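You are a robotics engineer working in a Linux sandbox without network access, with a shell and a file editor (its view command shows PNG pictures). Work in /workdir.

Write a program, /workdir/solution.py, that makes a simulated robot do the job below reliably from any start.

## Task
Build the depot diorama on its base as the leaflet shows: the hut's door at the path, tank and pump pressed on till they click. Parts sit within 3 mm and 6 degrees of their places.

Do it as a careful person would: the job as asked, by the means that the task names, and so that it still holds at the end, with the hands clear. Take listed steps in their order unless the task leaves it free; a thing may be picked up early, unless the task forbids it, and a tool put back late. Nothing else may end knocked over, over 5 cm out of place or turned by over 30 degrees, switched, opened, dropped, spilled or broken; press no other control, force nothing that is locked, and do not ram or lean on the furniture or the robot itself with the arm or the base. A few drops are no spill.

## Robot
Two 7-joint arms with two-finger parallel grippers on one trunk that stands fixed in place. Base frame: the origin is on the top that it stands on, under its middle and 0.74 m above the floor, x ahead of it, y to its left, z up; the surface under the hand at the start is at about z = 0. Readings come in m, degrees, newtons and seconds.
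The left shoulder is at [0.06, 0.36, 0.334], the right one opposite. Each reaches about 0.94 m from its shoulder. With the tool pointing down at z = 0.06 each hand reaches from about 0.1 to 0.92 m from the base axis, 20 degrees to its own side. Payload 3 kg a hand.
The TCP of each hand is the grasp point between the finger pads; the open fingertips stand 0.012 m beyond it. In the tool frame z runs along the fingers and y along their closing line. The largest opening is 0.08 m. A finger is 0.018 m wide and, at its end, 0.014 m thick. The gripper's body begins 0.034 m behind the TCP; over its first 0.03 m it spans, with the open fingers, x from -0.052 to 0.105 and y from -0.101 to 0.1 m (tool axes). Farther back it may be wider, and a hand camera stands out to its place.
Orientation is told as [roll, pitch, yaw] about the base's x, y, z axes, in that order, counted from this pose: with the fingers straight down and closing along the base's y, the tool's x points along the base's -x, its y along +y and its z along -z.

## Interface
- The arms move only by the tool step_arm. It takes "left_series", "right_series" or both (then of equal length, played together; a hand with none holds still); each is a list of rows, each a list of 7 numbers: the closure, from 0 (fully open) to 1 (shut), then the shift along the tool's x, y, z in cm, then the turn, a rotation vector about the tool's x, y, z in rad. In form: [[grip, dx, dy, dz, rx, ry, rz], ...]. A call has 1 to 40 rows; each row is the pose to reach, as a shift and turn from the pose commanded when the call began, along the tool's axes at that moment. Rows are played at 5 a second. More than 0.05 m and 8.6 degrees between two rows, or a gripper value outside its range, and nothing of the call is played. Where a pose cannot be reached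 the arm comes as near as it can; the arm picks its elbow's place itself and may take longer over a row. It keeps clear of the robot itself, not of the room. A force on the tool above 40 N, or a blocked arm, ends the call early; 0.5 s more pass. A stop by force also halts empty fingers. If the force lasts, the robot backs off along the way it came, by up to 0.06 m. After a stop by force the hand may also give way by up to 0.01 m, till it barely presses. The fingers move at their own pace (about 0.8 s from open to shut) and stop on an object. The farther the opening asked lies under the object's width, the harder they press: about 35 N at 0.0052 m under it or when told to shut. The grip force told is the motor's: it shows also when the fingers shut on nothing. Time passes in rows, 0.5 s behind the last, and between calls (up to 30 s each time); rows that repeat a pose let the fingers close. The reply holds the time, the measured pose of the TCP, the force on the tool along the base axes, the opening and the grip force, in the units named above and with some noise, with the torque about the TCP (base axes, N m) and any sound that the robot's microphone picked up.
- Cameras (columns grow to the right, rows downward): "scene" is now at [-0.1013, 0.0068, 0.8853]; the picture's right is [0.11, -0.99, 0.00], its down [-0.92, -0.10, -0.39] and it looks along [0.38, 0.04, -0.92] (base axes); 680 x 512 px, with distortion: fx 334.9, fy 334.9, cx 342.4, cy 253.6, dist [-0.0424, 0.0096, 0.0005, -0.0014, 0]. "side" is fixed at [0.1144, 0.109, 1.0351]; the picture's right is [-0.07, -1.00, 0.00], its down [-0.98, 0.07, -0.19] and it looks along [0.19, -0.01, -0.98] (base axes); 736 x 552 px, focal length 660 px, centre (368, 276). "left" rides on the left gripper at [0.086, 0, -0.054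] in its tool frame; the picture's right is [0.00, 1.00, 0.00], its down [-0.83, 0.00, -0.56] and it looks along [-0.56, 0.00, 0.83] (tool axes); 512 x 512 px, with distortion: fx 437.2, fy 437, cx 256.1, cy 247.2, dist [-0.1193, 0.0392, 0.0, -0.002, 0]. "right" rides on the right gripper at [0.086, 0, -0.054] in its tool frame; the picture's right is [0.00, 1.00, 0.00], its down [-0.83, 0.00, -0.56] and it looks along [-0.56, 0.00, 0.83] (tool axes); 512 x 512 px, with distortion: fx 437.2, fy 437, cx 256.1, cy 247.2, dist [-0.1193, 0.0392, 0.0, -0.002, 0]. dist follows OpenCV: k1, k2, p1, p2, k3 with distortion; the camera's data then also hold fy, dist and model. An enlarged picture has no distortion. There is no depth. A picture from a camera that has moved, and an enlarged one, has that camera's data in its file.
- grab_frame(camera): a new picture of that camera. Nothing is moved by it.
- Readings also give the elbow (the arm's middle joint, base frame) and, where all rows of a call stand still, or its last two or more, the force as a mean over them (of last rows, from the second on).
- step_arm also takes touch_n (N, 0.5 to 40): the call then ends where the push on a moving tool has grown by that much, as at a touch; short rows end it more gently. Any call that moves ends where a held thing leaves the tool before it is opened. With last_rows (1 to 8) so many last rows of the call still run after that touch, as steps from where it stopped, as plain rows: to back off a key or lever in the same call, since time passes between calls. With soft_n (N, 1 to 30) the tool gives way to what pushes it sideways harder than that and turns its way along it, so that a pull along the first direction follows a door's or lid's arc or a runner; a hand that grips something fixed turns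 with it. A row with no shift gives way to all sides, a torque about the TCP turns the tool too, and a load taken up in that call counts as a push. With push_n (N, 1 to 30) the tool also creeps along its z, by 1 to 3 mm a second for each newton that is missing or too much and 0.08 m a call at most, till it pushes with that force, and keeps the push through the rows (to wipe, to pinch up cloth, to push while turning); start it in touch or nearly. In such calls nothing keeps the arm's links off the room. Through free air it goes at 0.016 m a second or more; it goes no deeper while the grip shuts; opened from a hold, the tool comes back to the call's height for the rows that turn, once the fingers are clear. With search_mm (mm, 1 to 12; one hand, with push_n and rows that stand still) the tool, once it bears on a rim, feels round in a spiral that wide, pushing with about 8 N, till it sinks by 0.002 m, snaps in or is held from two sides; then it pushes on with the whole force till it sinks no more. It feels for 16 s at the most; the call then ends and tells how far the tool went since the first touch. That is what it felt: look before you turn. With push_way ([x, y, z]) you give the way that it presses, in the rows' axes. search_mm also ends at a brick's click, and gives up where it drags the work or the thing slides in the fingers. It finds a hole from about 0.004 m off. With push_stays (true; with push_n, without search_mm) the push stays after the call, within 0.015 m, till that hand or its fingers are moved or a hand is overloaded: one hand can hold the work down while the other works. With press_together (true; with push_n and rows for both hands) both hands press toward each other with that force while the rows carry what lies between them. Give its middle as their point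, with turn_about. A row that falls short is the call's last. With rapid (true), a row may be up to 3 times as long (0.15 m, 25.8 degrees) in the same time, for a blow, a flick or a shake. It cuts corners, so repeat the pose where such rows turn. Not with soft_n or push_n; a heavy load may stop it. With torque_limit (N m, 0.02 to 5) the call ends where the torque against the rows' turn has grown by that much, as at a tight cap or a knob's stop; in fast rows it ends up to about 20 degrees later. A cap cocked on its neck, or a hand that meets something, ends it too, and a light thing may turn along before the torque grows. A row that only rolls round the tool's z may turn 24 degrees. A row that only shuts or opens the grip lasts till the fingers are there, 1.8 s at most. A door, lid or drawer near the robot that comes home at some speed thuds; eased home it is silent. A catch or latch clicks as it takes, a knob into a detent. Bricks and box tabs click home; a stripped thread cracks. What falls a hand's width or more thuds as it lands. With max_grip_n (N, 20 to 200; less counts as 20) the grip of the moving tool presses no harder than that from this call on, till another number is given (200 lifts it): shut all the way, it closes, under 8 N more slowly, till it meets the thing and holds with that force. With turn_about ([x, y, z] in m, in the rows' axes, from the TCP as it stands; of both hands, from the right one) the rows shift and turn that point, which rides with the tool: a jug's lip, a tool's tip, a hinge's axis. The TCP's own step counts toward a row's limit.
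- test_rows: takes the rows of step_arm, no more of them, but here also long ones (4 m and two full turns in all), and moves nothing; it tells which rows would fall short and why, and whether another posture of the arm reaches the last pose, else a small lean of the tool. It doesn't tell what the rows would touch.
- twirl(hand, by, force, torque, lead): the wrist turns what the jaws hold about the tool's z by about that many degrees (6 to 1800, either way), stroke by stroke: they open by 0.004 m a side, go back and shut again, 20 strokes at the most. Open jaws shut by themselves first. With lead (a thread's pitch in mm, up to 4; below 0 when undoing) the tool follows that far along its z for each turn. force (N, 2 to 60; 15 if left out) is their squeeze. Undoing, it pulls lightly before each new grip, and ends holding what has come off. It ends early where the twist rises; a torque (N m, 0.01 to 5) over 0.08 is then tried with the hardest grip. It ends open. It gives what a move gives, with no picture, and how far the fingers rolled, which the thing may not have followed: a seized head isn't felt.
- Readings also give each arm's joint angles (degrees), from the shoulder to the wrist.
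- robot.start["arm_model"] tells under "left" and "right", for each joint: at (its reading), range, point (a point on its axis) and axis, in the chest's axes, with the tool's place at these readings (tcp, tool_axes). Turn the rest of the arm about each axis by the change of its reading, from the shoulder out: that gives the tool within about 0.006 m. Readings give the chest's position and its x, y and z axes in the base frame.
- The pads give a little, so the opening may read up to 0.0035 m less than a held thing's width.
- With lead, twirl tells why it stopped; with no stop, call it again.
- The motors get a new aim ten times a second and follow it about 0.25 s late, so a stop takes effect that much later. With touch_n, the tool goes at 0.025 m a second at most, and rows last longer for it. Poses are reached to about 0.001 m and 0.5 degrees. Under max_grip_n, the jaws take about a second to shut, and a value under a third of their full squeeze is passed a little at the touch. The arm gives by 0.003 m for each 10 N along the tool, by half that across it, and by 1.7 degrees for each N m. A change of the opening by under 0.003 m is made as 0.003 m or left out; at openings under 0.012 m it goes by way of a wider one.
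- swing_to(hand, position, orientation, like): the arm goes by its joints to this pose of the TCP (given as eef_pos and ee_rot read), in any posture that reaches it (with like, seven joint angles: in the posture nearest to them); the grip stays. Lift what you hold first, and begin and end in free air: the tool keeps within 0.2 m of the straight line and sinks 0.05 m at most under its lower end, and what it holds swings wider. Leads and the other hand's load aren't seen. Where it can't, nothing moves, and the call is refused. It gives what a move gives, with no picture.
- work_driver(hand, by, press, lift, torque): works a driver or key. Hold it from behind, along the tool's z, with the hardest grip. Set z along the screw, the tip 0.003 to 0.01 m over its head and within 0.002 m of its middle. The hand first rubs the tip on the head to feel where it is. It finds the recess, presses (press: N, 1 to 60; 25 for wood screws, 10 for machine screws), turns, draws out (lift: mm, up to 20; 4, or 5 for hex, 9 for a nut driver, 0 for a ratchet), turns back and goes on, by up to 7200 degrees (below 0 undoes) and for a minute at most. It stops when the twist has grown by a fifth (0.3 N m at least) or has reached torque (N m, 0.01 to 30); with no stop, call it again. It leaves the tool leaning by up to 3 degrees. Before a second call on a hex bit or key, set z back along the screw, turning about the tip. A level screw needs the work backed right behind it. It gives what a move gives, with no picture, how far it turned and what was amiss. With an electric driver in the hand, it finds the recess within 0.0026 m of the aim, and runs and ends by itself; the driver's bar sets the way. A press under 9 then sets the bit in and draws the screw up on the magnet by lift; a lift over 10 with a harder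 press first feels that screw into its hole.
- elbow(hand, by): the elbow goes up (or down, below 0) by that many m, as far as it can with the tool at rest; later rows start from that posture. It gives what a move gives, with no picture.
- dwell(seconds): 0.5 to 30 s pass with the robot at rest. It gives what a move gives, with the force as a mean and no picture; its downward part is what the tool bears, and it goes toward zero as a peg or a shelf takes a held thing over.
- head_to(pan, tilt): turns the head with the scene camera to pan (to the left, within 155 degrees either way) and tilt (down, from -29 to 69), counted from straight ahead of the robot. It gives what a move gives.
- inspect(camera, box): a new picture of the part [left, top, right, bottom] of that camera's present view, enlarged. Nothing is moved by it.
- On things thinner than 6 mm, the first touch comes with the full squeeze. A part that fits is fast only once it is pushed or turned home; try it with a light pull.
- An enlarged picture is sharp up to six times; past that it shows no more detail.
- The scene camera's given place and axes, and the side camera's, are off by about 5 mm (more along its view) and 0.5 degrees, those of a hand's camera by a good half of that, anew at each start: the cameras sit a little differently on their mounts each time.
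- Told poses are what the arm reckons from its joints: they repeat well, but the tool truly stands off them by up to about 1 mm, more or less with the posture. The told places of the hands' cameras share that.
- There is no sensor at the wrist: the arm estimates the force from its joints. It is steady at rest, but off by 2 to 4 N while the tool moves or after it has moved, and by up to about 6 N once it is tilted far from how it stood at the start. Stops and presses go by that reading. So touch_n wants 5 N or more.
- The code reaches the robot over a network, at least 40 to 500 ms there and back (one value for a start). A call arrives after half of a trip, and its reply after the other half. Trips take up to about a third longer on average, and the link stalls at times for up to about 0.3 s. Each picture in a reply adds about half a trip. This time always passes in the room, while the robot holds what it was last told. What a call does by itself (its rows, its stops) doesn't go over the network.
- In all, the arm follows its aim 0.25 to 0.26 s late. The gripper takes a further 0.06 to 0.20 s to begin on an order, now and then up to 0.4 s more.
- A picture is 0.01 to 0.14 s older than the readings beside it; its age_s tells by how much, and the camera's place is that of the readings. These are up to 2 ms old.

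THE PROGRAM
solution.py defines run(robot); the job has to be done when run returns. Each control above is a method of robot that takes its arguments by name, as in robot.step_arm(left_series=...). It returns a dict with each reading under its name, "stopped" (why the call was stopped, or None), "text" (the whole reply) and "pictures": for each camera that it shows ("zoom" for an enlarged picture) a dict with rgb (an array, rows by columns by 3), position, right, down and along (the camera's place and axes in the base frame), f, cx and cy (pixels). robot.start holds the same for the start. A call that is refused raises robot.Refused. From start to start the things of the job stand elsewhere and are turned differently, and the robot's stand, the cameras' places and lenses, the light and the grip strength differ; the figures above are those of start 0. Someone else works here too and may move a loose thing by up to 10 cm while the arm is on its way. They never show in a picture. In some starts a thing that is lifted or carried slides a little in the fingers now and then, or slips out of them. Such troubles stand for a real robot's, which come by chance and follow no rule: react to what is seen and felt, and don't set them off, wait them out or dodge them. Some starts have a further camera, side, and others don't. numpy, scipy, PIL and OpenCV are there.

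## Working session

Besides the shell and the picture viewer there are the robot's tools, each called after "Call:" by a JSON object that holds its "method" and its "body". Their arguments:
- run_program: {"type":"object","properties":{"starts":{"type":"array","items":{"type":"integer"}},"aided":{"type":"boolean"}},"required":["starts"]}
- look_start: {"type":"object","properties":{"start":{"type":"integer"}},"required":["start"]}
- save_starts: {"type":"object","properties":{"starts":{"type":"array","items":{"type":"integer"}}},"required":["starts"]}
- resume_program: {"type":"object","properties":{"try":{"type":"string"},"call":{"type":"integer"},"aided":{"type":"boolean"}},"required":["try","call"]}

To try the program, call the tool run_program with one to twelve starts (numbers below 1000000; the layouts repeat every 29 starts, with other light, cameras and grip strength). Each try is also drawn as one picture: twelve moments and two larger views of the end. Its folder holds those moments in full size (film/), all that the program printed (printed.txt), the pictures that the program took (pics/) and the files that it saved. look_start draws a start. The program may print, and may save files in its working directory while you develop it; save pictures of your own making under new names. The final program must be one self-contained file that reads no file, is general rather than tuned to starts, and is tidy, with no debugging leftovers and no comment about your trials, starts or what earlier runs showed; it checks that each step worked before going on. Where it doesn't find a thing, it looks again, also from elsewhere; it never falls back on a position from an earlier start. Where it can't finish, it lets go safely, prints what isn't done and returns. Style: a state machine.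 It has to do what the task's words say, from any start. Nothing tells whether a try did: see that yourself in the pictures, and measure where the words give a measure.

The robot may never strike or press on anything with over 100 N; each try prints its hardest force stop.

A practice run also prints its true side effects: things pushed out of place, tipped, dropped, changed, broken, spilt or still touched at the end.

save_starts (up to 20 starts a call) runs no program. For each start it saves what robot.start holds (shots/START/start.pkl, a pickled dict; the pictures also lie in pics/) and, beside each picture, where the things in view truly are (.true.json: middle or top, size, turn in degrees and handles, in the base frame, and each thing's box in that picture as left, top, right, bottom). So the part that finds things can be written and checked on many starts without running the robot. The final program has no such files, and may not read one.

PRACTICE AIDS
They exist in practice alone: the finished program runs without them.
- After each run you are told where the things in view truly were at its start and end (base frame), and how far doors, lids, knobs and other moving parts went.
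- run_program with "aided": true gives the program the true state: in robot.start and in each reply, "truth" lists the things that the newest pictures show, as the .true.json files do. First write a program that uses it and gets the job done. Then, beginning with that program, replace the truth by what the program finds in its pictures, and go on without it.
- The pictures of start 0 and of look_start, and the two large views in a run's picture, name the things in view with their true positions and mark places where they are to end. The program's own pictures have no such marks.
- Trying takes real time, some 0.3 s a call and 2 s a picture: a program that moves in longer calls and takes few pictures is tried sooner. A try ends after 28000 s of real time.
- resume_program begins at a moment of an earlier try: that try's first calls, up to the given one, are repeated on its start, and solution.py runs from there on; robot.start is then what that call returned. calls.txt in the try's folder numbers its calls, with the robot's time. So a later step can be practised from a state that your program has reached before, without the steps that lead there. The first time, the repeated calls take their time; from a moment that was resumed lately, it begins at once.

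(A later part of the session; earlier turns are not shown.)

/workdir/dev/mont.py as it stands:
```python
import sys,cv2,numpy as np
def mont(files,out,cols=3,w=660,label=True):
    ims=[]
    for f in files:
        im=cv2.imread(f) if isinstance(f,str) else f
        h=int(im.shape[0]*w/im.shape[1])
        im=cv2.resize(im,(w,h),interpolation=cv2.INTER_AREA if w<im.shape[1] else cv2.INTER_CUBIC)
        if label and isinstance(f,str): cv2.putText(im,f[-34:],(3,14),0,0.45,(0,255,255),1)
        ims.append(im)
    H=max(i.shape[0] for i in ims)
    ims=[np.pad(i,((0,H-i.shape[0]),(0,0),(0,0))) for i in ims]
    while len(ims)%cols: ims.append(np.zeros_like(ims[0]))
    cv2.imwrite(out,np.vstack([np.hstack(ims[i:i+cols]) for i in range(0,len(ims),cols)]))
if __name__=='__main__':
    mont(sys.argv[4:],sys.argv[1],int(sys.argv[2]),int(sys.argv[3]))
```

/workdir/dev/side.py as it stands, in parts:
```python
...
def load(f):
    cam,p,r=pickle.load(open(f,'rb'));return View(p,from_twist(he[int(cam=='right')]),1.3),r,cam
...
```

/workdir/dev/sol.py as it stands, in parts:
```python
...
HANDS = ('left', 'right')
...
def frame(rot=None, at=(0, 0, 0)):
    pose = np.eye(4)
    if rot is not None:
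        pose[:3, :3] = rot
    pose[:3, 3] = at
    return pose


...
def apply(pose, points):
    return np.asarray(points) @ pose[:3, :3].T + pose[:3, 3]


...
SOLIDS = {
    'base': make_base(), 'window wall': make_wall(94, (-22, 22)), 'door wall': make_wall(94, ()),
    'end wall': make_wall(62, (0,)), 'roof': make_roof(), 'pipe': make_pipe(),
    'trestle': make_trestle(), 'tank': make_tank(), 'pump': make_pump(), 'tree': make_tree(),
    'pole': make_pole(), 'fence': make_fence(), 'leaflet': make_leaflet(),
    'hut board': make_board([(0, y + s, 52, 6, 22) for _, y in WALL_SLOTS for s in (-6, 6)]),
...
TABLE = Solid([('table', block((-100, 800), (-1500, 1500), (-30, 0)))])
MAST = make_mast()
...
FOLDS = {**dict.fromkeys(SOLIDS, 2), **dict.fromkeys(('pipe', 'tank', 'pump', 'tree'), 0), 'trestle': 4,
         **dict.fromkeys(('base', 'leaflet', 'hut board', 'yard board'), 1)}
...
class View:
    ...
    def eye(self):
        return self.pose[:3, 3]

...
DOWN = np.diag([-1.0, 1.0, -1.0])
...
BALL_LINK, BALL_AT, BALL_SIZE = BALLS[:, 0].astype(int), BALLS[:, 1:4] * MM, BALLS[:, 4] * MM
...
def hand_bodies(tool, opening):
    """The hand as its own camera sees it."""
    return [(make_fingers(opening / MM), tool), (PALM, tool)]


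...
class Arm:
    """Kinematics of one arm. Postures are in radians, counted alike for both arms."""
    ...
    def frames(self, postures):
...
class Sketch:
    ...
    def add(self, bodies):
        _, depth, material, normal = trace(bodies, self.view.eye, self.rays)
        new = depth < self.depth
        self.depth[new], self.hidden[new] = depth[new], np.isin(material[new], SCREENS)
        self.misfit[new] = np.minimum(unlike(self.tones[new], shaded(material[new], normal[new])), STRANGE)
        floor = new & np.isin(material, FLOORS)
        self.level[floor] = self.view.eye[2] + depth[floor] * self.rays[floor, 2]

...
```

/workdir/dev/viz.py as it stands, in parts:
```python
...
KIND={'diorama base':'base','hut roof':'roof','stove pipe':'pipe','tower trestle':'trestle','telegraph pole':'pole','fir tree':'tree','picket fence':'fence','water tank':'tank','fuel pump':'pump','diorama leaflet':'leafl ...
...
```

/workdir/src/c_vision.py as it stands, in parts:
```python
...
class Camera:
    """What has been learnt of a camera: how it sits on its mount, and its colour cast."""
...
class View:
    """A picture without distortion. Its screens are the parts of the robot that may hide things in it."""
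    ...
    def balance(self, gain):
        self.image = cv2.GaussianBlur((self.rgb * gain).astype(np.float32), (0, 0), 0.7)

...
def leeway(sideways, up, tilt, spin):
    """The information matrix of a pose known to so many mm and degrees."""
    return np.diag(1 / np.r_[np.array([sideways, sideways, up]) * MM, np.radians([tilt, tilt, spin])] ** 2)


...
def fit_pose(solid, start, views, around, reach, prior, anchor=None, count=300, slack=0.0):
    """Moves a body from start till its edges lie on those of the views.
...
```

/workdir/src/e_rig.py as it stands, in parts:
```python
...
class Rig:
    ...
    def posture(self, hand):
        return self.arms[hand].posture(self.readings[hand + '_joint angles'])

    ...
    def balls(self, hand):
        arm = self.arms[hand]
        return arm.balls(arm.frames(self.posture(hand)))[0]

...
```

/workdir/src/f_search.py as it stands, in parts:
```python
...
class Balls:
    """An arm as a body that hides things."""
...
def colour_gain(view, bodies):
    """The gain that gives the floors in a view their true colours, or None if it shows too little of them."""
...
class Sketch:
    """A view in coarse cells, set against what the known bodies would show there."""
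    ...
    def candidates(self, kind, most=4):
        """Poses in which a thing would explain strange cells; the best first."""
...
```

```bash
cd /workdir && cat src/c_vision.py src/d_arm.py
```

```text
# ------------------------------------------------------------------ pictures

def tone(rgb):
    """Log brightness and two colour coordinates."""
    r, g, b = np.moveaxis(np.log(np.maximum(rgb, 0) + 8), -1, 0)
    return np.stack([(r + g + b) / 3, r - g, (r + g) / 2 - b], -1)


def unlike(seen, wanted):
    """How far seen tones are from wanted ones, as a sum of squares."""
    strength, hue = np.hypot(wanted[..., 1], wanted[..., 2]), np.arctan2(wanted[..., 1], wanted[..., 2])
    a, b = np.sin(hue), np.cos(hue)
    d = seen - wanted
    return ((d[..., 0] / 0.33) ** 2
            + ((d[..., 1] * a + d[..., 2] * b) / (0.05 + 0.16 * strength)) ** 2
            + ((d[..., 1] * b - d[..., 2] * a) / (0.035 + 0.05 * strength)) ** 2)


class Camera:
    """What has been learnt of a camera: how it sits on its mount, and its colour cast."""

    def __init__(self, name):
        self.name, self.correction, self.gain = name, np.eye(4), np.ones(3)
        self.doubt = np.linalg.inv(leeway(3, 4, 0.25, 0.25) if name in HANDS else leeway(5, 8, 0.5, 0.5))

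    def learn(self, view, solid, fit, true_pose, known):
        """Corrects the mount by a fit of a body whose pose is known, with that information matrix."""
        rot, lever = view.pose[:3, :3], apply(fit.pose, solid.centre) - view.eye
        slopes = np.block([[rot, np.cross(rot.T, lever).T], [np.zeros((3, 3)), rot]])
        noise = 4 * np.linalg.inv(fit.information + leeway(50, 50, 20, 20)) + np.linalg.inv(known)
        trust = self.doubt @ slopes.T @ np.linalg.inv(slopes @ self.doubt @ slopes.T + noise)
        self.correction = self.correction @ from_twist(-trust @ offset_from(fit.pose, true_pose, solid.centre))
        self.doubt = self.doubt - trust @ slopes @ self.doubt


class View:
    """A picture without distortion. Its screens are the parts of the robot that may hide things in it."""

    def __init__(self, picture, camera):
        self.camera, self.screens = camera, []
        self.f, self.middle = picture['f'], np.array([picture['cx'], picture['cy']])
        rgb = np.asarray(picture['rgb'])
        self.size = np.array(rgb.shape[1::-1])
        if picture.get('dist') is not None:
            lens = np.array([[self.f, 0, self.middle[0]], [0, picture.get('fy', self.f), self.middle[1]], [0, 0, 1]])
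            ideal = lens.copy()
            ideal[1, 1] = self.f
            rgb = cv2.undistort(rgb, lens, np.asarray(picture['dist'], float), None, ideal)
        self.rgb = rgb
        axes = np.array([picture['right'], picture['down'], picture['along']]).T
        self.told = frame(Rotation.from_matrix(axes).as_matrix(), picture['position'])
        self.balance(camera.gain)

    def balance(self, gain):
        self.image = cv2.GaussianBlur((self.rgb * gain).astype(np.float32), (0, 0), 0.7)

    @property
    def pose(self):
        return self.told @ self.camera.correction

    @property
    def eye(self):
        return self.pose[:3, 3]

    def project(self, points):
        p = (np.asarray(points) - self.eye) @ self.pose[:3, :3]
        return p[..., :2] / np.maximum(p[..., 2:], 1e-3) * self.f + self.middle

    def rays(self, pixels):
        d = (np.asarray(pixels, float) - self.middle) / self.f
        return unit(np.concatenate([d, np.ones_like(d[..., :1])], -1) @ self.pose[:3, :3].T)

    def on_level(self, pixels, z):
        rays = self.rays(pixels)
        return self.eye + rays * ((z - self.eye[2]) / np.minimum(rays[..., 2:], -1e-3))

    def shows(self, points, border=4):
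        pixels = self.project(points)
        return np.all((pixels >= border) & (pixels <= self.size - 1 - border), -1)

    def pixel_size(self, point):
        return np.linalg.norm(point - self.eye) / self.f

    def sample(self, pixels):
        pixels = pixels.astype(np.float32)
        return cv2.remap(self.image, pixels[..., 0], pixels[..., 1], cv2.INTER_LINEAR,
                         borderMode=cv2.BORDER_REPLICATE)


def trace(bodies, eye, rays):
    """What the rays meet first among (solid, pose) bodies: body, depth, material, normal."""
    depth, body = np.full(len(rays), np.inf), np.full(len(rays), -1)
    material, normal = np.zeros(len(rays), int), np.tile(Z, (len(rays), 1))
    for k, (solid, pose) in enumerate(bodies):
        i, d, m, n = solid.cast(apply(inverse(pose), eye), rays @ pose[:3, :3])
        nearer = d < depth[i]
        i = i[nearer]
        body[i], depth[i], material[i], normal[i] = k, d[nearer], m[nearer], n[nearer] @ pose[:3, :3].T
    return body, depth, material, normal


def shaded(material, normal):
    return tone(ALBEDO[material] * np.interp(normal[:, 2], (-1, 0, 1), (0.4, 0.65, 1))[:, None])


class Outline:
    """Points on the edges that a body should show in a view, and the edges found near them."""

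    def __init__(self, view, solid, pose, around, count):
        self.view = view
        eye = apply(inverse(pose), view.eye)
        facing = np.einsum('ijk,ik->ij', solid.edge_normals, eye - solid.edges[:, 0]) > 0
        sharp = np.einsum('ij,ij->i', solid.edge_normals[:, 0], solid.edge_normals[:, 1]) < 0.75
        edges = solid.edges[(facing[:, 0] != facing[:, 1]) | (facing[:, 0] & sharp)]
        ends = view.project(apply(pose, edges))
        inside = np.clip(ends, 0, view.size)
        run = ends[:, 1] - ends[:, 0]
        step = max(3.0, np.linalg.norm(inside[:, 1] - inside[:, 0], axis=1).sum() / (3 * count))
        length = np.minimum(np.linalg.norm(run, axis=1), 3000)
        marks = np.diff(np.floor(np.r_[0, np.cumsum(length)] / step)).astype(int)
        edge = np.repeat(np.arange(len(edges)), marks)
        share = (np.arange(len(edge)) - np.repeat(np.cumsum(marks) - marks, marks) + 0.5) / marks[edge]
        points = edges[edge, 0] + share[:, None] * (edges[edge, 1] - edges[edge, 0])
        keep = view.shows(apply(pose, points))
        points, across = points[keep], unit(run[edge[keep]]) @ [[0, 1], [-1, 0]]

        bodies = [(solid, pose)] + list(around) + view.screens
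        offsets = apply(pose, points) - view.eye
        keep = trace(bodies, view.eye, unit(offsets))[1] > np.linalg.norm(offsets, axis=1) - 0.2 * MM
        points, across = points[keep], across[keep]
        pixels = view.project(apply(pose, points))
        sides = np.vstack([pixels - 1.6 * across, pixels + 1.6 * across])
        body, _, material, normal = trace(bodies, view.eye, view.rays(sides))
        own, tones = (body == 0).reshape(2, -1), shaded(material, normal).reshape(2, -1, 3)
        contrast = np.linalg.norm((tones[1] - tones[0]) * [1, 2, 2], axis=1)
        keep = own.any(0) & ((contrast > 0.25) | ~own.all(0)) & ~(body > len(around)).reshape(2, -1).any(0)
        self.points, self.across, self.pixels = points[keep], across[keep], pixels[keep]
        self.own, self.tones = own[:, keep], tones[:, keep]
        self.weight = np.clip(contrast[keep] / 0.4, 0.3, 1)
        self.scale = view.pixel_size(apply(pose, solid.centre))

    def search(self, reach):
        """Keeps, for each point, the best few edges within reach (pixels) across it."""
        steps = np.arange(-reach - 4, reach + 5)
        line = self.view.sample(self.pixels[:, None] + steps[:, None] * self.across[:, None])
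        rise = (line[:, 2:] - line[:, :-2])[:, 2:-2]
        level = rise.mean(-1, keepdims=True)
        rise = np.sqrt(level[..., 0] ** 2 + 1.5 * ((rise - level) ** 2).sum(-1))
        before, at, after = rise[:, :-2], rise[:, 1:-1], rise[:, 2:]
        place = steps[4:-4] + np.clip((after - before) / (2 * (2 * at - before - after) + 1e-6), -0.5, 0.5)
        tones = tone(line)
        sides = np.array([tones[:, 2:-6], tones[:, 6:-2]])
        seen = (sides[1] - sides[0]) * [1, 2, 2]
        strength = np.linalg.norm(seen, axis=-1)
        agree = np.einsum('ijk,ik->ij', unit(seen), unit((self.tones[1] - self.tones[0]) * [1, 2, 2]))
        wrong = 0.45 * unlike(sides, self.tones[:, :, None])
        wrong = np.where(self.own[:, :, None], wrong, np.minimum(wrong, 6) * 0.4).sum(0)
        merit = ((at >= before) & (at > after)) * np.clip((strength - 0.05) / 0.15, 0, 1)
        merit = merit * np.clip(0.7 + 0.6 * agree, 0.25, 1) / (1 + (wrong / 9) ** 2)
        best = np.argsort(-merit, axis=1)[:, :4]
        self.merit = np.take_along_axis(merit, best, 1)
        self.found = np.take_along_axis(place, best, 1) + (self.pixels * self.across).sum(1)[:, None]

    def misses(self, pose):
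        return self.found - (self.view.project(apply(pose, self.points)) * self.across).sum(1)[:, None]

    def slopes(self, pose, pivot):
        """How the points move across their edges with a shift, and a turn about the pivot."""
        points, rot = apply(pose, self.points), self.view.pose[:3, :3]
        p = (points - self.view.eye) @ rot
        pull = np.c_[self.across, -(self.across * p[:, :2]).sum(1) / p[:, 2]] * (self.view.f / p[:, 2:]) @ rot.T
        return np.c_[pull, np.cross(points - pivot, pull)]


class Fit:
    """A pose found in pictures. Its information matrix is for shifts, and turns about the body's centre."""

    def __init__(self, pose, quality=0.0, information=None, points=0):
        self.pose, self.quality, self.points = pose, quality, points
        self.information = np.zeros((6, 6)) if information is None else information


def leeway(sideways, up, tilt, spin):
    """The information matrix of a pose known to so many mm and degrees."""
    return np.diag(1 / np.r_[np.array([sideways, sideways, up]) * MM, np.radians([tilt, tilt, spin])] ** 2)


def offset_from(pose, start, centre):
    return np.r_[apply(pose, centre) - apply(start, centre),
                 cv2.Rodrigues(pose[:3, :3] @ start[:3, :3].T)[0].ravel()]


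def nudged(pose, change, centre):
    return shift(*change[:3]) @ about(apply(pose, centre), from_twist(np.r_[0, 0, 0, change[3:]])) @ pose


def fit_pose(solid, start, views, around, reach, prior, anchor=None, count=300, slack=0.0):
    """Moves a body from start till its edges lie on those of the views.

    reach is how far off it may be (m); prior is what is known of its pose beside the views, about
    anchor; slack is how truly the model renders its outline (m).
    """
    pose, anchor = start, start if anchor is None else anchor
    for span in (reach, reach / 3, 0):
        outlines = [o for o in (Outline(v, solid, pose, around, count) for v in views) if len(o.points) > 4]
        if not outlines:
            return Fit(start)
        for o in outlines:
            o.search(int(np.clip(max(span, 2 * slack) / o.scale + 3, 4, 90)))
        for width in np.geomspace(0.6, 0.04, 9):
            information, pull, matched = np.zeros((6, 6)), np.zeros(6), 0.0
            for o in outlines:
                sigma = max(0.7, width * span / o.scale, slack / o.scale)
                miss = o.misses(pose)
                like = o.merit * np.exp(-0.5 * (miss / sigma) ** 2)
                total = like.sum(1)
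                weight = o.weight * total / (total + 0.2) / sigma ** 2 * min(1, 60 / len(total))
                slopes = o.slopes(pose, apply(pose, solid.centre))
                information += (slopes.T * weight) @ slopes
                pull += slopes.T @ (weight * (like * miss).sum(1) / (total + 1e-9))
                tight = max(1.3, (0.25 * MM + slack) / o.scale)
                matched += o.weight @ (o.merit * np.exp(-0.5 * (miss / tight) ** 2)).max(1)
            change = np.linalg.solve(information + prior, pull - prior @ offset_from(pose, anchor, solid.centre))
            pose = nudged(pose, change, solid.centre)
    return Fit(pose, matched / sum(o.weight.sum() for o in outlines), information,
               sum(len(o.points) for o in outlines))
# ---------------------------------------------------------- the robot's body

DOWN = np.diag([-1.0, 1.0, -1.0])
UPPER_ARM, ELBOW_SET, FOREARM, WRIST_SET, TOOL_LENGTH = 0.316, 0.0825, 0.384, 0.088, 0.207
LINKS = ((0, 0, 0), (0, 0, -90), (0, UPPER_ARM, 90), (ELBOW_SET, 0, 90),
         (-ELBOW_SET, FOREARM, -90), (0, 0, 90), (WRIST_SET, 0, 90))
LINK_FRAMES = [turn(X, twist) @ shift(a, 0, d) for a, d, twist in LINKS]
FLANGE = shift(z=TOOL_LENGTH) @ turn(Z, 180)

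# Balls that cover the robot: link (0 the stand, 8 the tool), centre and radius in mm.
BALLS = np.array(
    [(0, x, y, z, r) for x, y, z, r in ((0, 0, -290, 76), (0, 0, -230, 66), (-60, 0, -270, 72),
                                        (-110, 45, -300, 52), (-110, -45, -300, 52))]
    + [(1, 0, 0, -175, 59), (1, 0, -15, -125, 59), (1, 0, -45, -65, 59), (1, 0, -75, 0, 60), (1, 0, -25, 0, 58),
       (2, 0, 0, 25, 58), (2, 0, 0, 75, 60), (2, 0, -65, 45, 59), (2, 0, -120, 15, 59), (2, 0, -170, 0, 58),
       (3, 0, 0, -100, 58), (3, 35, 25, -50, 58), (3, 82, 60, 0, 55), (3, 82, 15, 0, 53),
       (4, 0, 0, 15, 53), (4, 0, 0, 60, 55), (4, -45, 45, 30, 58), (4, -82, 95, 0, 58),
       (5, 0, 0, -235, 58), (5, 0, 30, -195, 50), (5, 0, 68, -150, 36), (5, 0, 85, -110, 31),
       (5, 0, 90, -65, 34), (5, 0, 82, 0, 52), (5, 0, 40, 0, 48),
       (6, 0, 0, 5, 49), (6, 45, 5, 0, 47), (6, 88, 35, 0, 48), (6, 88, -15, 0, 46),
       (8, 0, 0, -138, 48), (8, 0, -62, -132, 30)]
    + [(8, 0, y, z, 28) for y in (-80, -40, 0, 40, 80) for z in (-55, -90)]
    + [(8, -39, 0, -64, 27), (8, 93, 0, -68, 23), (8, 55, 0, -86, 18)], float)
BALL_LINK, BALL_AT, BALL_SIZE = BALLS[:, 0].astype(int), BALLS[:, 1:4] * MM, BALLS[:, 4] * MM
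HAND_BALLS = (BALL_LINK == 8) & (BALL_AT[:, 2] > -0.11)
BALL_PAIRS = np.array([(i, j) for i, j in itertools.combinations(range(len(BALLS)), 2)
                       if (BALL_LINK[i] <= 2 and BALL_LINK[j] >= 5 and (BALL_LINK[j] > 5 or BALL_AT[j, 2] > -0.16))
                       or (BALL_LINK[i] == 5 and HAND_BALLS[j])])

# Boxes that cover the hand, as low and high corners in the tool's frame.
HAND_BOXES = np.array([((-22, -102, -65), (22, 102, -34)), ((-31, -104, -115), (31, 104, -65)),
                       ((-53, -18, -83), (-22, 18, -45)), ((74, -16, -86), (111, 16, -51)),
                       ((28, -8, -102), (80, 8, -70)), ((-45, -45, -170), (45, 45, -108))]) * MM
FINGER_BOXES = np.array([((-9, 0, -9), (9, 14.5, 12)), ((-10, 7, -18), (10, 21, -9)),
                         ((-10.5, 11, -35), (10.5, 27, -18))]) * MM


def hand_boxes(narrow, wide):
    """The hand with the room that its fingers sweep between two openings."""
    finger = FINGER_BOXES + np.array([[0, narrow / 2, 0], [0, wide / 2, 0]])
    mirrored = finger * [1, -1, 1]
    mirrored[:, :, 1] = mirrored[:, ::-1, 1].copy()
    return np.vstack([HAND_BOXES, finger, mirrored])


def box_corners(boxes):
    return np.vstack([block(*box.T) for box in boxes])


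def box_distances(boxes, points):
    """For each box, how near the nearest point is; below 0 inside."""
    if not len(points):
        return np.full(len(boxes), 1.0)
    beyond = np.abs(points.T[None] - boxes.mean(1)[:, :, None]) - (boxes[:, 1] - boxes[:, 0])[:, :, None] / 2
    outside = np.maximum(beyond, 0)
    return (np.sqrt((outside * outside).sum(1)) + np.minimum(beyond.max(1), 0)).min(1)


def hand_bodies(tool, opening):
    """The hand as its own camera sees it."""
    return [(make_fingers(opening / MM), tool), (PALM, tool)]


def signed_angle(a, b, axis):
    return np.arctan2((np.cross(a, b) * axis).sum(-1), (a * b).sum(-1))


class Arm:
    """Kinematics of one arm. Postures are in radians, counted alike for both arms."""

    def __init__(self, hand, start):
        model = start['arm_model'][hand]
        self.shoulder = np.array(start['chest position']) + model['point'][0]
        side = model['axis'][0][2]
        self.sign = np.array([side, 1, side, -1, side, -1, side])
        self.zero = np.radians([0, 0, 0, 0, 0, 180, 0])
        self.low, self.high = np.sort(self.posture(np.transpose(model['range'])), axis=0)
        self.ball_at = BALL_AT * np.where(np.isin(BALL_LINK, (2, 4, 6))[:, None], (1, 1, side), (1, side, 1))

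    def posture(self, reading):
        return np.radians(reading) * self.sign + self.zero

    def reading(self, posture):
        return np.degrees((posture - self.zero) * self.sign)

    def frames(self, postures):
        postures = np.atleast_2d(postures)
        chain = [np.tile(frame(at=self.shoulder), (len(postures), 1, 1))]
        for link, angle in zip(LINK_FRAMES, postures.T):
            joint = np.tile(np.eye(4), (len(postures), 1, 1))
            joint[:, 0, 0] = joint[:, 1, 1] = np.cos(angle)
            joint[:, 1, 0] = np.sin(angle)
            joint[:, 0, 1] = -joint[:, 1, 0]
            chain.append(chain[-1] @ (link @ joint))
        return np.stack(chain + [chain[-1] @ FLANGE], 1)

    def tool(self, posture):
        return self.frames(posture)[0, -1]

    def balls(self, frames):
        links = frames[:, BALL_LINK]
        return np.einsum('nbij,bj->nbi', links[..., :3, :3], self.ball_at) + links[..., :3, 3]

    def spare(self, postures):
        """How far the joints are from their stops, at the least."""
        return np.minimum(postures - self.low, self.high - postures).min(-1)

    def solve(self, tool, step=8.0):
        """Postures that reach a pose, for every so many degrees of the last joint."""
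        last = np.tile(np.arange(self.low[6] + 0.05, self.high[6], np.radians(step)), 2)
        branch = np.repeat([-1.0, 1.0], len(last) // 2)
        along = tool[:3, 2]
        out = -np.outer(np.cos(last), tool[:3, 0]) + np.outer(np.sin(last), tool[:3, 1])
        axis6 = np.cross(out, -along)
        line = tool[:3, 3] - TOOL_LENGTH * along - WRIST_SET * out - self.shoulder
        span = np.linalg.norm(line, axis=1)
        line /= span[:, None]
        upper, lower = np.hypot(UPPER_ARM, ELBOW_SET), np.hypot(FOREARM, ELBOW_SET)
        with np.errstate(invalid='ignore', divide='ignore'):
            at_shoulder = np.arccos((upper ** 2 + span ** 2 - lower ** 2) / (2 * upper * span))
            at_wrist = np.arccos((lower ** 2 + span ** 2 - upper ** 2) / (2 * lower * span))
            lean3 = (at_shoulder + np.arctan2(ELBOW_SET, UPPER_ARM))[:, None]
            lean5 = (at_wrist + np.arctan2(ELBOW_SET, FOREARM))[:, None]
            share = (axis6 * line).sum(1, keepdims=True)
            swivel = branch[:, None] * np.arccos(share / np.sqrt(1 - share ** 2) / np.tan(lean5))
        u = unit(axis6 - share * line)
        elbow = np.cos(swivel) * u + np.sin(swivel) * np.cross(line, u)
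        axis3 = np.cos(lean3) * line + np.sin(lean3) * elbow
        axis5 = np.cos(lean5) * line - np.sin(lean5) * elbow
        axis4 = np.cross(line, elbow)
        postures = []
        for side in (1, -1):
            first = np.arctan2(side * axis3[:, 1], side * axis3[:, 0])
            axis2 = np.c_[-np.sin(first), np.cos(first), np.zeros(len(first))]
            postures.append(np.c_[first, side * np.arccos(np.clip(axis3[:, 2], -1, 1)),
                                  signed_angle(axis2, -axis4, axis3), -(lean3 + lean5),
                                  signed_angle(axis4, axis6, axis5),
                                  (signed_angle(axis5, -along, axis6) + 0.5) % (2 * np.pi) - 0.5, last])
        postures = np.vstack(postures)
        postures = postures[np.isfinite(postures).all(1)]
        return postures[self.spare(postures) > 0.02]

    def follow(self, posture, tools):
        """The postures along which the arm passes these poses from a posture, or None."""
        passed = []
        for tool in tools:
            before = posture
            for _ in range(12):
                frames = self.frames(posture)[0]
                error = offset_from(tool, frames[-1], np.zeros(3))
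                if np.abs(error).max() < 1e-4:
                    break
                axes = frames[1:8, :3, 2]
                jacobian = np.c_[np.cross(axes, frames[-1, :3, 3] - frames[1:8, :3, 3]), axes].T
                ease = np.clip(np.minimum(posture - self.low, self.high - posture) / 0.25, 0.02, 1) ** 2
                step = ease * (jacobian.T @ np.linalg.solve((jacobian * ease) @ jacobian.T + 1e-6 * np.eye(6), error))
                posture = np.clip(posture + step, self.low, self.high)
            else:
                return None
            if np.abs(posture - before).max() > 0.5:
                return None
            passed.append(posture)
        return np.array(passed)


def own_room(balls):
    """The least gap between the parts of one arm that could meet."""
    i, j = BALL_PAIRS.T
    return (np.linalg.norm(balls[:, i] - balls[:, j], axis=-1) - BALL_SIZE[i] - BALL_SIZE[j]).min(1)
```

```bash
cd /workdir && cat src/e_rig.py src/f_search.py; cat dev/build.py dev/edit.py dev/viz.py dev/t_det.py dev/x_survey.py
```

```text
# ------------------------------------------------------------ the controls

FULL_OPENING = 0.08


class Trouble(Exception):
    """A step did not go as it should."""


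class Rig:
    """The robot's controls in terms of poses, with its latest readings."""

    def __init__(self, robot):
        self.robot, self.readings = robot, dict(robot.start)
        self.arms = {hand: Arm(hand, robot.start) for hand in HANDS}
        self.closure = {hand: max(0.0, 1 - self.opening(hand) / FULL_OPENING) for hand in HANDS}
        self.cameras = {name: Camera(name) for name in HANDS + ('scene',)}
        self.frames = {name: View(robot.start['pictures'][name], camera) for name, camera in self.cameras.items()}
        self.trim = dict.fromkeys(HANDS, np.eye(4))
        self.mount = {hand: inverse(self.tool(hand)) @ self.frames[hand].told for hand in HANDS}

    def call(self, control, **arguments):
        try:
            reply = getattr(self.robot, control)(**arguments)
        except self.robot.Refused as refusal:
            raise Trouble(f'{control} was refused: {refusal}') from None
        self.readings.update(reply)
        return reply

    def tool(self, hand):
        """The tool's pose by the arm's readings, trimmed to agree with its camera's last picture."""
        rot = Rotation.from_euler('xyz', self.readings[hand + '_ee_rot'], degrees=True).as_matrix()
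        return frame(rot @ DOWN, self.readings[hand + '_eef_pos']) @ self.trim[hand]

    def posture(self, hand):
        return self.arms[hand].posture(self.readings[hand + '_joint angles'])

    def opening(self, hand):
        return self.readings[hand + '_opening']

    def force(self, hand):
        return np.array(self.readings[hand + '_force'])

    def glide(self, hand, poses, pace=0.02, **options):
        """Moves the tool in straight lines through poses, by pace (m) a row. Tells why it stopped, if it did."""
        back = inverse(self.tool(hand))
        rows, last = [], np.zeros(6)
        for pose in poses:
            goal = to_twist(back @ pose)
            way, angle = np.linalg.norm((goal - last).reshape(2, 3), axis=1)
            count = int(max(way / pace, angle / min(0.13, 8 * pace))) + 1
            rows += list(np.linspace(last, goal, count + 1)[1:])
            last = goal
        done = np.eye(4)
        for first in range(0, len(rows), 40):
            steps = [to_twist(inverse(done) @ from_twist(row)) for row in rows[first:first + 40]]
            series = [[self.closure[hand], *(100 * s[:3]).tolist(), *s[3:].tolist()] for s in steps]
            stopped = self.call('step_arm', **{hand + '_series': series}, **options)['stopped']
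            if stopped:
                return stopped
            done = done @ from_twist(steps[-1])
        return None

    def set_jaws(self, hand, *openings, **options):
        """Takes the fingers through these openings with the tool at rest."""
        closures = [float(np.clip(1 - opening / FULL_OPENING, 0, 1)) for opening in openings]
        self.closure[hand] = closures[-1]
        self.call('step_arm', **{hand + '_series': [[c] + [0.0] * 6 for c in closures + closures[-1:]]}, **options)

    def swing(self, hand, posture):
        arm = self.arms[hand]
        tool = arm.tool(posture)
        angles = Rotation.from_matrix(tool[:3, :3] @ DOWN).as_euler('xyz', degrees=True)
        return self.call('swing_to', hand=hand, position=tool[:3, 3].tolist(), orientation=angles.tolist(),
                         like=arm.reading(posture).tolist())['stopped']

    def balls(self, hand):
        arm = self.arms[hand]
        return arm.balls(arm.frames(self.posture(hand)))[0]

    def zoom_box(self, name, points):
        whole = self.frames[name]
        if name in HANDS:
            whole.told = self.tool(name) @ self.mount[name]
        pixels = np.clip(whole.project(points), 0, whole.size)
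        share = np.clip((np.ptp(pixels, axis=0) / whole.size).max() + 0.04, 0.17, 1)
        half = share * whole.size / 2
        middle = np.clip((pixels.min(0) + pixels.max(0)) / 2, half, whole.size - half)
        return np.r_[middle - half, middle + half].round().astype(int).tolist() if share < 0.85 else None

    def view(self, name, points=None):
        """A new picture; with points, enlarged on them."""
        box = None if points is None else self.zoom_box(name, points)
        if box:
            view = View(self.call('inspect', camera=name, box=box)['pictures']['zoom'], self.cameras[name])
        else:
            view = View(self.call('grab_frame', camera=name)['pictures'][name], self.cameras[name])
            self.frames[name].told = view.told
        if name in HANDS:
            self.trim[name] = self.trim[name] @ inverse(self.tool(name)) @ view.told @ inverse(self.mount[name])
            view.screens = hand_bodies(self.tool(name), self.opening(name))
        for hand in HANDS:
            shown = BALL_LINK < (5 if hand == name else 9)
            view.screens.append((Balls(self.balls(hand)[shown], BALL_SIZE[shown] + 0.008), np.eye(4)))
        view.screens.append((MAST, np.eye(4)))
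        return view
# ------------------------------------------------ finding things in pictures

FLOORS = [MATERIALS.index(m) for m in ('table', 'board', 'ground', 'grass', 'stone')]
SCREENS = [MATERIALS.index(m) for m in ('robot', 'rubber', 'paper', 'figure')]
STRANGE = 9.0


class Balls:
    """An arm as a body that hides things."""

    def __init__(self, centres, radii):
        self.centres, self.radii = centres, radii

    def cast(self, origin, rays):
        to = self.centres - origin
        along = rays @ to.T
        hit = ((to * to).sum(1) - along ** 2 < self.radii ** 2) & (along > 0)
        ray = np.flatnonzero(hit.any(1))
        depth = np.where(hit[ray], along[ray], np.inf).min(1)
        return ray, depth, np.full(len(ray), MATERIALS.index('robot')), np.tile(Z, (len(ray), 1))


def lattice(low, high, step):
    return np.stack(np.meshgrid(*(np.arange(a, b, step) for a, b in zip(low, high))), -1)


def colour_gain(view, bodies):
    """The gain that gives the floors in a view their true colours, or None if it shows too little of them."""
    pixels = lattice((8, 8), view.size - 8, view.size[0] / 28).reshape(-1, 2)
    body, _, material, normal = trace(bodies + view.screens, view.eye, view.rays(pixels))
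    floor = (body >= 0) & np.isin(material, FLOORS[:3]) & (normal[:, 2] > 0.9)
    columns, rows = pixels[floor].astype(int).T
    gains = np.log(ALBEDO[material[floor]] / (cv2.blur(view.rgb, (5, 5))[rows, columns] + 0.5))
    level = gains.mean(1, keepdims=True)
    likely = (np.abs(gains - level).max(1) < 0.2) & (np.abs(level[:, 0]) < 1)
    gains, spread = gains[likely], ((gains - level) / 0.04 + level / 0.35)[likely]
    alike = np.linalg.norm(spread[:, None] - spread, axis=-1) < 1
    if len(gains) < 25 or alike.sum(1).max() < 25:
        return None
    return np.exp(np.median(gains[alike[alike.sum(1).argmax()]], axis=0))


def resting_turns(kind):
    """For each way that a thing can rest, the orientations to try; and the degrees between them."""
    if kind == 'leaflet':
        return [[turn(Z, -90 + yaw) for yaw in (0, -10, 10, -20, 20, -30, 30)]], 10
    step = 10 if kind in FIXTURES else 15
    upright = [turn(Z, yaw) for yaw in (range(0, 360 // FOLDS[kind], step) if FOLDS[kind] else [0])]
    return [upright] + [[turn(Z, yaw) @ turn(*lie) for yaw in range(0, 360, step)] for lie in LIES.get(kind, ())], step


def set_on(solid, rotation, place, level):
    """The pose of a body so turned, with its centre over a place and its lowest point on a level."""
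    centre = apply(rotation, solid.centre)
    return shift(*(place[:2] - centre[:2]), level - apply(rotation, solid.outer)[:, 2].min()) @ rotation


class Sketch:
    """A view in coarse cells, set against what the known bodies would show there."""

    def __init__(self, view, bodies, cell):
        self.view = view
        across = view.size[0] * view.pixel_size(view.on_level(view.size / 2, 0))
        self.stride = view.size[0] / np.clip(across / cell, 100, 260)
        self.shape = tuple((view.size / self.stride).astype(int)[::-1])
        small = cv2.resize(view.image, None, fx=1 / self.stride, fy=1 / self.stride, interpolation=cv2.INTER_AREA)
        self.tones = tone(small[:self.shape[0], :self.shape[1]]).reshape(-1, 3)
        self.rays = view.rays(self.pixels(lattice((0, 0), self.shape[::-1], 1).reshape(-1, 2)))
        self.depth, self.level = np.full(len(self.rays), np.inf), np.zeros(len(self.rays))
        self.misfit, self.hidden = np.zeros(len(self.rays)), np.ones(len(self.rays), bool)
        self.likeness = {}
        self.add(bodies + view.screens)

    def pixels(self, cells):
        return (cells + 0.5) * self.stride - 0.5

    def add(self, bodies):
        _, depth, material, normal = trace(bodies, self.view.eye, self.rays)
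        new = depth < self.depth
        self.depth[new], self.hidden[new] = depth[new], np.isin(material[new], SCREENS)
        self.misfit[new] = np.minimum(unlike(self.tones[new], shaded(material[new], normal[new])), STRANGE)
        floor = new & np.isin(material, FLOORS)
        self.level[floor] = self.view.eye[2] + depth[floor] * self.rays[floor, 2]

    def evidence(self, material):
        """For each cell, how much better (to 1) or worse (to -1) this material would explain it."""
        if material not in self.likeness:
            self.likeness[material] = np.minimum.reduce(
                [unlike(self.tones, tone(light * ALBEDO[material])) for light in (0.62, 1)]).clip(0, 1.3 * STRANGE)
        better = (self.misfit - self.likeness[material]) / (self.misfit + self.likeness[material] + 1)
        return np.where(self.hidden, 0, better).reshape(self.shape).astype(np.float32)

    def stencil(self, solid, pose):
        """Cells spread over a body's picture, their materials, and the area that each stands for."""
        corners = (self.view.project(apply(pose, solid.outer)) + 0.5) / self.stride - 0.5
        step = np.sqrt(np.prod(np.ptp(corners, axis=0)) / 500)
        cells = lattice(corners.min(0), corners.max(0), step).reshape(-1, 2)
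        body, _, material, _ = trace([(solid, pose)], self.view.eye, self.view.rays(self.pixels(cells)))
        return cells[body == 0], material[body == 0], step ** 2

    def slide(self, solid, pose, maps, reach):
        """The best of the places within reach (m) of a pose: its evidence in m2 and as a share, and the pose."""
        cells, material, area = self.stencil(solid, pose)
        centre = apply(pose, solid.centre)
        moves = np.c_[lattice((-5, -5), (6, 6), 1).reshape(-1, 2) * reach / 5, np.zeros(121)]
        slid = cells + (self.view.project(centre + moves) - self.view.project(centre))[:, None] / self.stride
        slid = np.clip(slid.round().astype(int) + 1, 0, np.add(self.shape[::-1], 1))
        scores = maps[material, slid[..., 1], slid[..., 0]].sum(1)
        best = scores.argmax()
        return (scores[best] * area * (self.stride * self.view.pixel_size(centre)) ** 2,
                scores[best] / max(len(cells), 1), shift(*moves[best]) @ pose)

    def likely_cells(self, solid, rotation, maps, most):
        """Cells that have a body's colours around them, and little else that is strange."""
        def around(cells, width):
            return cv2.blur(cells.astype(np.float32), (width | 1,) * 2, borderType=cv2.BORDER_CONSTANT)

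        middle = self.view.on_level(self.view.size / 2, 0)
        width = int(1.6 * solid.radius / self.view.pixel_size(middle) / self.stride) | 1
        _, materials, area = self.stencil(solid, set_on(solid, rotation, middle, 0))
        votes = np.clip(3 * maps[:, 1:-1, 1:-1] - 0.6, 0, 1)
        shares = np.sqrt(np.bincount(materials) * area) / width
        promise = sum(np.tanh(around(votes[m], width) / shares[m] ** 2) * shares[m] for m in set(materials)) / shares.sum()
        foreign = ((self.misfit >= STRANGE) & ~self.hidden).reshape(self.shape) & (votes.max(0) == 0)
        promise = around(promise * (1 - around(foreign, 2 * width)) ** 2, width // 2)
        for _ in range(most):
            row, column = np.unravel_index(promise.argmax(), self.shape)
            if promise[row, column] < 0.05:
                return
            cv2.circle(promise, (int(column), int(row)), int(0.8 * width), 0, -1)
            yield row, column

    def candidates(self, kind, most=4):
        """Poses in which a thing would explain strange cells; the best first."""
        solid, (turns, step) = LOOKS[kind], resting_turns(kind)
        maps = np.zeros((len(MATERIALS), *np.add(self.shape, 2)), np.float32)
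        for material in set(solid.materials):
            maps[material, 1:-1, 1:-1] = self.evidence(material)
        found = []
        for row, column in self.likely_cells(solid, turns[0][0] if kind in FIXTURES else turns[1][0], maps, most):
            level = self.level.reshape(self.shape)[row, column]
            for lie in turns:
                height = apply(set_on(solid, lie[0], Z, level), solid.centre)[2]
                place = self.view.on_level(self.pixels(np.array([column, row])), height)
                tries = [self.slide(solid, set_on(solid, rotation, place, level), maps, 0.55 * solid.radius)
                         for rotation in lie]
                for _, _, pose in sorted(tries, key=lambda t: -t[0])[:2]:
                    turned = [about(apply(pose, solid.centre), turn(Z, step * k / 3)) @ pose for k in (-1, 0, 1)]
                    found.append(max((self.slide(solid, p, maps, 0.1 * solid.radius) for p in turned), key=lambda t: t[0]))
        return [pose for _, share, pose in sorted(found, key=lambda t: -t[0]) if share > 0.12]
import glob,sys
def build(out='solution.py',extra=None):
    s='\n\n'.join(open(f).read().rstrip('\n')+'\n' for f in sorted(glob.glob('/workdir/src/*.py')))
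    if extra: s+='\n\n'+open(extra).read()
    open(out,'w').write(s)
if __name__=='__main__':
    build('/workdir/dev/sol.py')
    if len(sys.argv)>1: build('/workdir/solution.py',None if sys.argv[1]=='final' else sys.argv[1])
import re
def swap(path,name,new):
    """replace a top-level def/class (or, with 'Class.method', a method) by new text"""
    s=open(path).read()
    if '.' in name:
        c,m=name.split('.');a=re.search(rf'^class {c}\b',s,re.M).start()
        k=re.compile(rf'^(    @\w+\n)?    def {m}\(',re.M).search(s,a);e=re.compile(r'^(?:    def |    @|\S)',re.M).search(s,k.end())
    else:
        k=re.search(rf'^(def|class) {name}\b',s,re.M);e=re.compile(r'^\S',re.M).search(s,k.end())
    end=e.start() if e else len(s);old=s[k.start():end];tail=old[len(old.rstrip('\n')):]
    open(path,'w').write(s[:k.start()]+(new.strip('\n')+tail if new.strip() else '')+s[end:])
def rep(path,a,b,n=1):
    s=open(path).read();assert s.count(a)==n,(s.count(a),a);open(path,'w').write(s.replace(a,b))
import sys; sys.path.insert(0,'/workdir/dev')
from sol import *
import pickle,time
from mont import mont
np.set_printoptions(precision=2,suppress=True,linewidth=170)
def draw(view,solid,pose,around=(),im=None,gain=1.25,slack=0):
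    im=np.clip(view.image[...,::-1]*gain,0,255).astype(np.uint8).copy() if im is None else im
    o=Outline(view,solid,pose,around,600)
    if len(o.points)>0:
        o.search(6);ok=(o.merit*np.exp(-.5*(o.misses(pose)/max(1.3,(.00025+slack)/o.scale))**2)).max(1)>.35
        for p,k in zip(o.pixels,ok): cv2.circle(im,tuple((p*16).round().astype(int)),14,(0,255,0) if k else (0,0,255),-1,cv2.LINE_AA,4)
    return im
def show(P):
    return f"{(P[:3,3]*1000).round(2)} rpy{Rotation.from_matrix(P[:3,:3]).as_euler('xyz',degrees=True).round(2)}"
KIND={'diorama base':'base','hut roof':'roof','stove pipe':'pipe','tower trestle':'trestle','telegraph pole':'pole','fir tree':'tree','picket fence':'fence','water tank':'tank','fuel pump':'pump','diorama leaflet':'leaflet','yard parts board':'yard board','hut parts board':'hut board','door wall':'door wall','end wall':'end wall','window wall':'window wall'}
def upright(t):
    k=KIND[t['name']];return frame(at=t['centre'])@turn(Z,t['yaw'])@shift(0,0,-t['size'][2]/2)
from viz import *
import glob
def stocked(kind,slots):
    P=[(MATERIALS[m],c/MM) for m,c in zip(SOLIDS[kind].materials,SOLIDS[kind].corners)]
    for k,x,y in slots: P+=[(MATERIALS[m],c/MM+(x,y,8)) for m,c in zip(SOLIDS[k].materials,SOLIDS[k].corners)]
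    return Solid(P)
ST={'hut board':stocked('hut board',[(k,0,y) for k,y in WALL_SLOTS]),'yard board':stocked('yard board',YARD_SLOTS)}
def tool(r,h): return frame(Rotation.from_euler('xyz',r[h+'_ee_rot'],degrees=True).as_matrix()@DOWN,r[h+'_eef_pos'])
def robot(st,r,cam):
    out=[(TABLE,np.eye(4)),(MAST,np.eye(4))]
    for h in HANDS:
        a=Arm(h,st);b=a.balls(a.frames(a.posture(r[h+'_joint angles'])))[0];k=BALL_LINK<(5 if h==cam else 9)
        out.append((Balls(b[k],BALL_SIZE[k]+.008),np.eye(4)))
        if h==cam: out+=hand_bodies(tool(r,h),r[h+'_opening'])
    return out
if __name__=='__main__':
 res={}
 for f in sorted(glob.glob('runs/010_start*/survey.pkl')):
    s=int(f.split('start')[1].split('/')[0])
    if sys.argv[1:] and str(s) not in sys.argv[1:]: continue
    d=pickle.load(open(f,'rb'));T={KIND.get(t['name']):t for t in d['start']['truth']};W={};t0=time.time();line=f'{s}:';fits=[]
    corr=np.eye(4)
    for i,(cam,p,r) in enumerate(d['views']):
        v=View(p);rb=robot(d['start'],r,cam);g=colour_gain(v,rb+list(W.values()))
        v.balance(g)
        kinds=[k for k in (['base','yard board','hut board','leaflet']+(['roof','tank','tree','trestle','pump','pipe'] if i else [])) if k not in W]
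        if not kinds: continue
        sk=Sketch(v,rb+list(W.values()),.0025)
        for k in kinds:
            S=ST.get(k,SOLIDS[k])
            for share,P in sk.candidates(S,*resting_turns(k,k in('roof','tank','tree'))):
                if share<(.02 if k=='leaflet' else .15): continue
                ft=fit_pose(S,P,[v],rb+list(W.values()),.006+S.radius*.04,leeway(6,3,1 if FOLDS[k]==1 else 6,5),slack=.001 if k=='tree' else .0003)
                e=np.linalg.norm(apply(ft.pose,SOLIDS[k].centre)[:2]-T[k]['centre'][:2])*1000 if k in T else -1
                ok=ft.quality>.35
                line+=f' {"" if ok else "("}{k}[{i}] {share:.2f}/{ft.quality:.2f} {"e%.0f"%e if e>20 or e<0 else ""}{"" if ok else ")"};'
                if ok: W[k]=(S,ft.pose);sk.add([W[k]]);fits.append((k,i,ft.pose,g));break
    print(line,f'{time.time()-t0:.0f}s');res[s]=fits
 pickle.dump(res,open('/tmp/det.pkl','wb'))
def run(robot):
    import pickle
    rig=Rig(robot);out={'start':{k:v for k,v in robot.start.items()},'views':[]}
    def shot(cam,pts=None):
        v=rig.view(cam,pts);out['views'].append((cam,v.picture,{k:x for k,x in rig.readings.items() if k not in('pictures','text','arm_model')}))
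    P=np.radians([0,-25,0,-110,0,55,0])
    for h in HANDS: print(rig.swing(h,P),end=' ')
    b=[t for t in robot.start['truth'] if t['name']=='diorama base'][0]['centre']
    shot('scene')
    for x0,x1 in ((-.02,.38),(.3,.72)):
        for y in (b[1]-.28,b[1]+.17): shot('scene',block((x0,x1),(y-.25,y+.25),(0,)))
    shot('left');shot('right');rig.swing('left',P+np.radians([50,0,0,0,0,0,0]));shot('left')
    pickle.dump(out,open('survey.pkl','wb'))
```

View /workdir/start0/pics/000_scene.png

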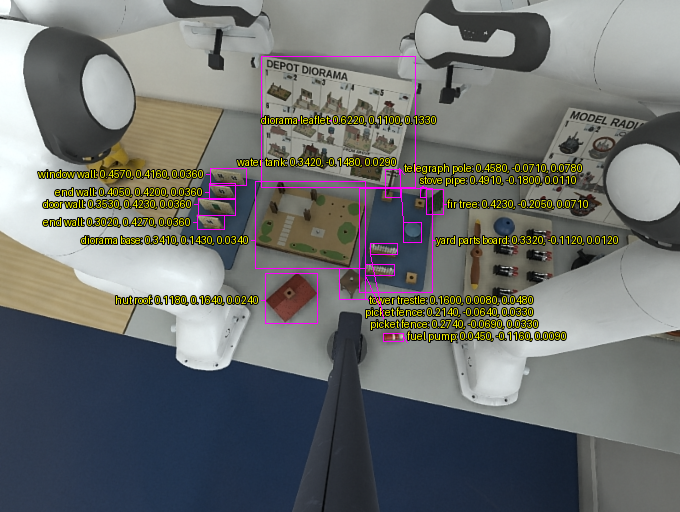

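```bash
cd /workdir && cat > dev/t_det.py <<'EOF'
from viz import *
import glob
def tool(r,h): return frame(Rotation.from_euler('xyz',r[h+'_ee_rot'],degrees=True).as_matrix()@DOWN,r[h+'_eef_pos'])
def screens(st,r,cam):
    out=[(MAST,np.eye(4))]
    for h in HANDS:
        a=Arm(h,st);b=a.balls(a.frames(a.posture(r[h+'_joint angles'])))[0];k=BALL_LINK<(5 if h==cam else 9)
        out.append((Balls(b[k],BALL_SIZE[k]+.008),np.eye(4)))
        if h==cam: out+=hand_bodies(tool(r,h),r[h+'_opening'])
    return out
def mkview(st,cam,p,r,cams):
    v=View(p,cams[cam]);v.screens=screens(st,r,cam);return v
if __name__=='__main__':
 res={}
 for f in sorted(glob.glob('runs/010_start*/survey.pkl')):
    s=int(f.split('start')[1].split('/')[0])
    if sys.argv[1:] and str(s) not in sys.argv[1:]: continue
    d=pickle.load(open(f,'rb'));T={KIND.get(t['name']):t for t in d['start']['truth']};W={};t0=time.time();line=f'{s}:';fits=[]
    cams={n:Camera(n) for n in HANDS+('scene',)};tb=[(TABLE,np.eye(4))]
    for i,(cam,p,r) in enumerate(d['views']):
        v=mkview(d['start'],cam,p,r,cams);g=colour_gain(v,tb+list(W.values()))
        if g is not None: cams[cam].gain=g;v.balance(g)
        kinds=[k for k in (['base','yard board','hut board','leaflet']+(['roof','tank','tree','trestle','pump','pipe'] if i else [])) if k not in W]
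        if not kinds: continue
        sk=Sketch(v,tb+list(W.values()),.0025)
        for k in kinds:
            S=LOOKS[k] if k!='leaflet' else SOLIDS[k]
            for P in sk.candidates(k)[:4]:
                ft=fit_pose(S,P,[v],tb+list(W.values()),.006+S.radius*.04,leeway(6,3,1 if FOLDS[k]==1 else 6,5),slack=.001 if k=='tree' else .0003)
                e=np.linalg.norm(apply(ft.pose,SOLIDS[k].centre)[:2]-T[k]['centre'][:2])*1000 if k in T else -1
                ok=ft.quality>(.5 if k in FIXTURES else .62)
                if ok or 0<=e<20: line+=f' {"" if ok else "("}{k}[{i}] {ft.quality:.2f}{" e%.0f"%e if e>20 or e<0 else ""}{"" if ok else ")"};'
                if ok: W[k]=(S,ft.pose);sk.add([W[k]]);fits.append((k,i,ft.pose,g));break
    print(line,f'{time.time()-t0:.0f}s','MISSING',[k for k in ('base','yard board','hut board','leaflet','roof','tank','tree','trestle','pump','pipe') if k not in W],flush=True);res[s]=fits
 pickle.dump(res,open('/tmp/det.pkl','wb'))
EOF
python3 dev/build.py && python3 dev/t_det.py
```

```text
1: base[0] 0.70; yard board[0] 0.63 e-1; hut board[0] 0.65; tree[1] 0.81; trestle[1] 0.80; pump[1] 0.82 e20; leaflet[2] 0.59; tank[3] 0.74 e21; 13s MISSING ['roof', 'pipe']
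11: base[0] 0.70; yard board[0] 0.64; hut board[0] 0.63; leaflet[0] 0.83; tank[1] 0.73; tree[1] 0.86; trestle[1] 0.80; pump[1] 0.85; roof[5] 0.83 e-1; 9s MISSING ['pipe']
12: base[0] 0.67; yard board[0] 0.69 e-1; leaflet[0] 0.78 e-1; tank[1] 0.78; tree[1] 0.82; trestle[1] 0.85; pump[1] 0.86; pipe[1] 0.63 e154; hut board[7] 0.72 e-1; 11s MISSING ['roof']
18: base[0] 0.72; yard board[0] 0.67; hut board[0] 0.66; trestle[1] 0.89; pump[1] 0.86; leaflet[2] 0.79 e20; tree[3] 0.85; (tank[4] 0.47); tank[4] 0.77; 14s MISSING ['roof', 'pipe']
20: yard board[0] 0.72 e-1; hut board[0] 0.66 e-1; base[1] 0.78; tank[1] 0.73; trestle[1] 0.67; pump[1] 0.85; pipe[1] 0.99; leaflet[3] 0.80; tree[3] 0.86; 10s MISSING ['roof']
21: yard board[0] 0.73 e-1; hut board[0] 0.63 e-1; base[1] 0.84; tank[1] 0.66; trestle[1] 0.88; pump[1] 0.86; leaflet[3] 0.86; tree[3] 0.83; pipe[3] 0.89; 11s MISSING ['roof']
24: base[0] 0.74; yard board[0] 0.70 e-1; hut board[0] 0.66; trestle[1] 0.81; pipe[2] 0.88; leaflet[3] 0.82; tank[3] 0.77; tree[3] 0.88; pump[3] 0.89; 13s MISSING ['roof']
25: base[0] 0.77; yard board[0] 0.68 e-1; leaflet[0] 0.83; tank[1] 0.74; tree[1] 0.87; trestle[1] 0.76; pump[1] 0.82; pipe[1] 0.98; hut board[2] 0.86 e-1; roof[5] 0.85; 8s MISSING []
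27: base[0] 0.71; yard board[0] 0.65 e-1; hut board[0] 0.63 e-1; tank[1] 0.84; tree[1] 0.77; trestle[1] 0.74; leaflet[2] 0.66; pipe[2] 0.78; pump[3] 0.90; roof[5] 0.88; 9s MISSING []
5: base[0] 0.69; yard board[0] 0.66; hut board[0] 0.63 e-1; tank[1] 0.82; tree[1] 0.81; trestle[1] 0.83; leaflet[2] 0.73; pump[2] 0.89; 11s MISSING ['roof', 'pipe']
6: base[0] 0.66; yard board[0] 0.73 e-1; hut board[0] 0.61 e-1; tank[1] 0.74; tree[1] 0.90; trestle[1] 0.78; pump[1] 0.87; (leaflet[2] 0.41); pipe[2] 0.97; leaflet[3] 0.73; roof[5] 0.86; 8s MISSING []
9: base[0] 0.71; yard board[0] 0.70; hut board[0] 0.67 e-1; (tank[1] 0.56); (tank[1] 0.47); (tank[1] 0.51); tank[1] 0.76; trestle[1] 0.85; pump[1] 0.77; pipe[2] 0.93; leaflet[3] 0.90; tree[3] 0.84; 11s MISSING ['roof']
```

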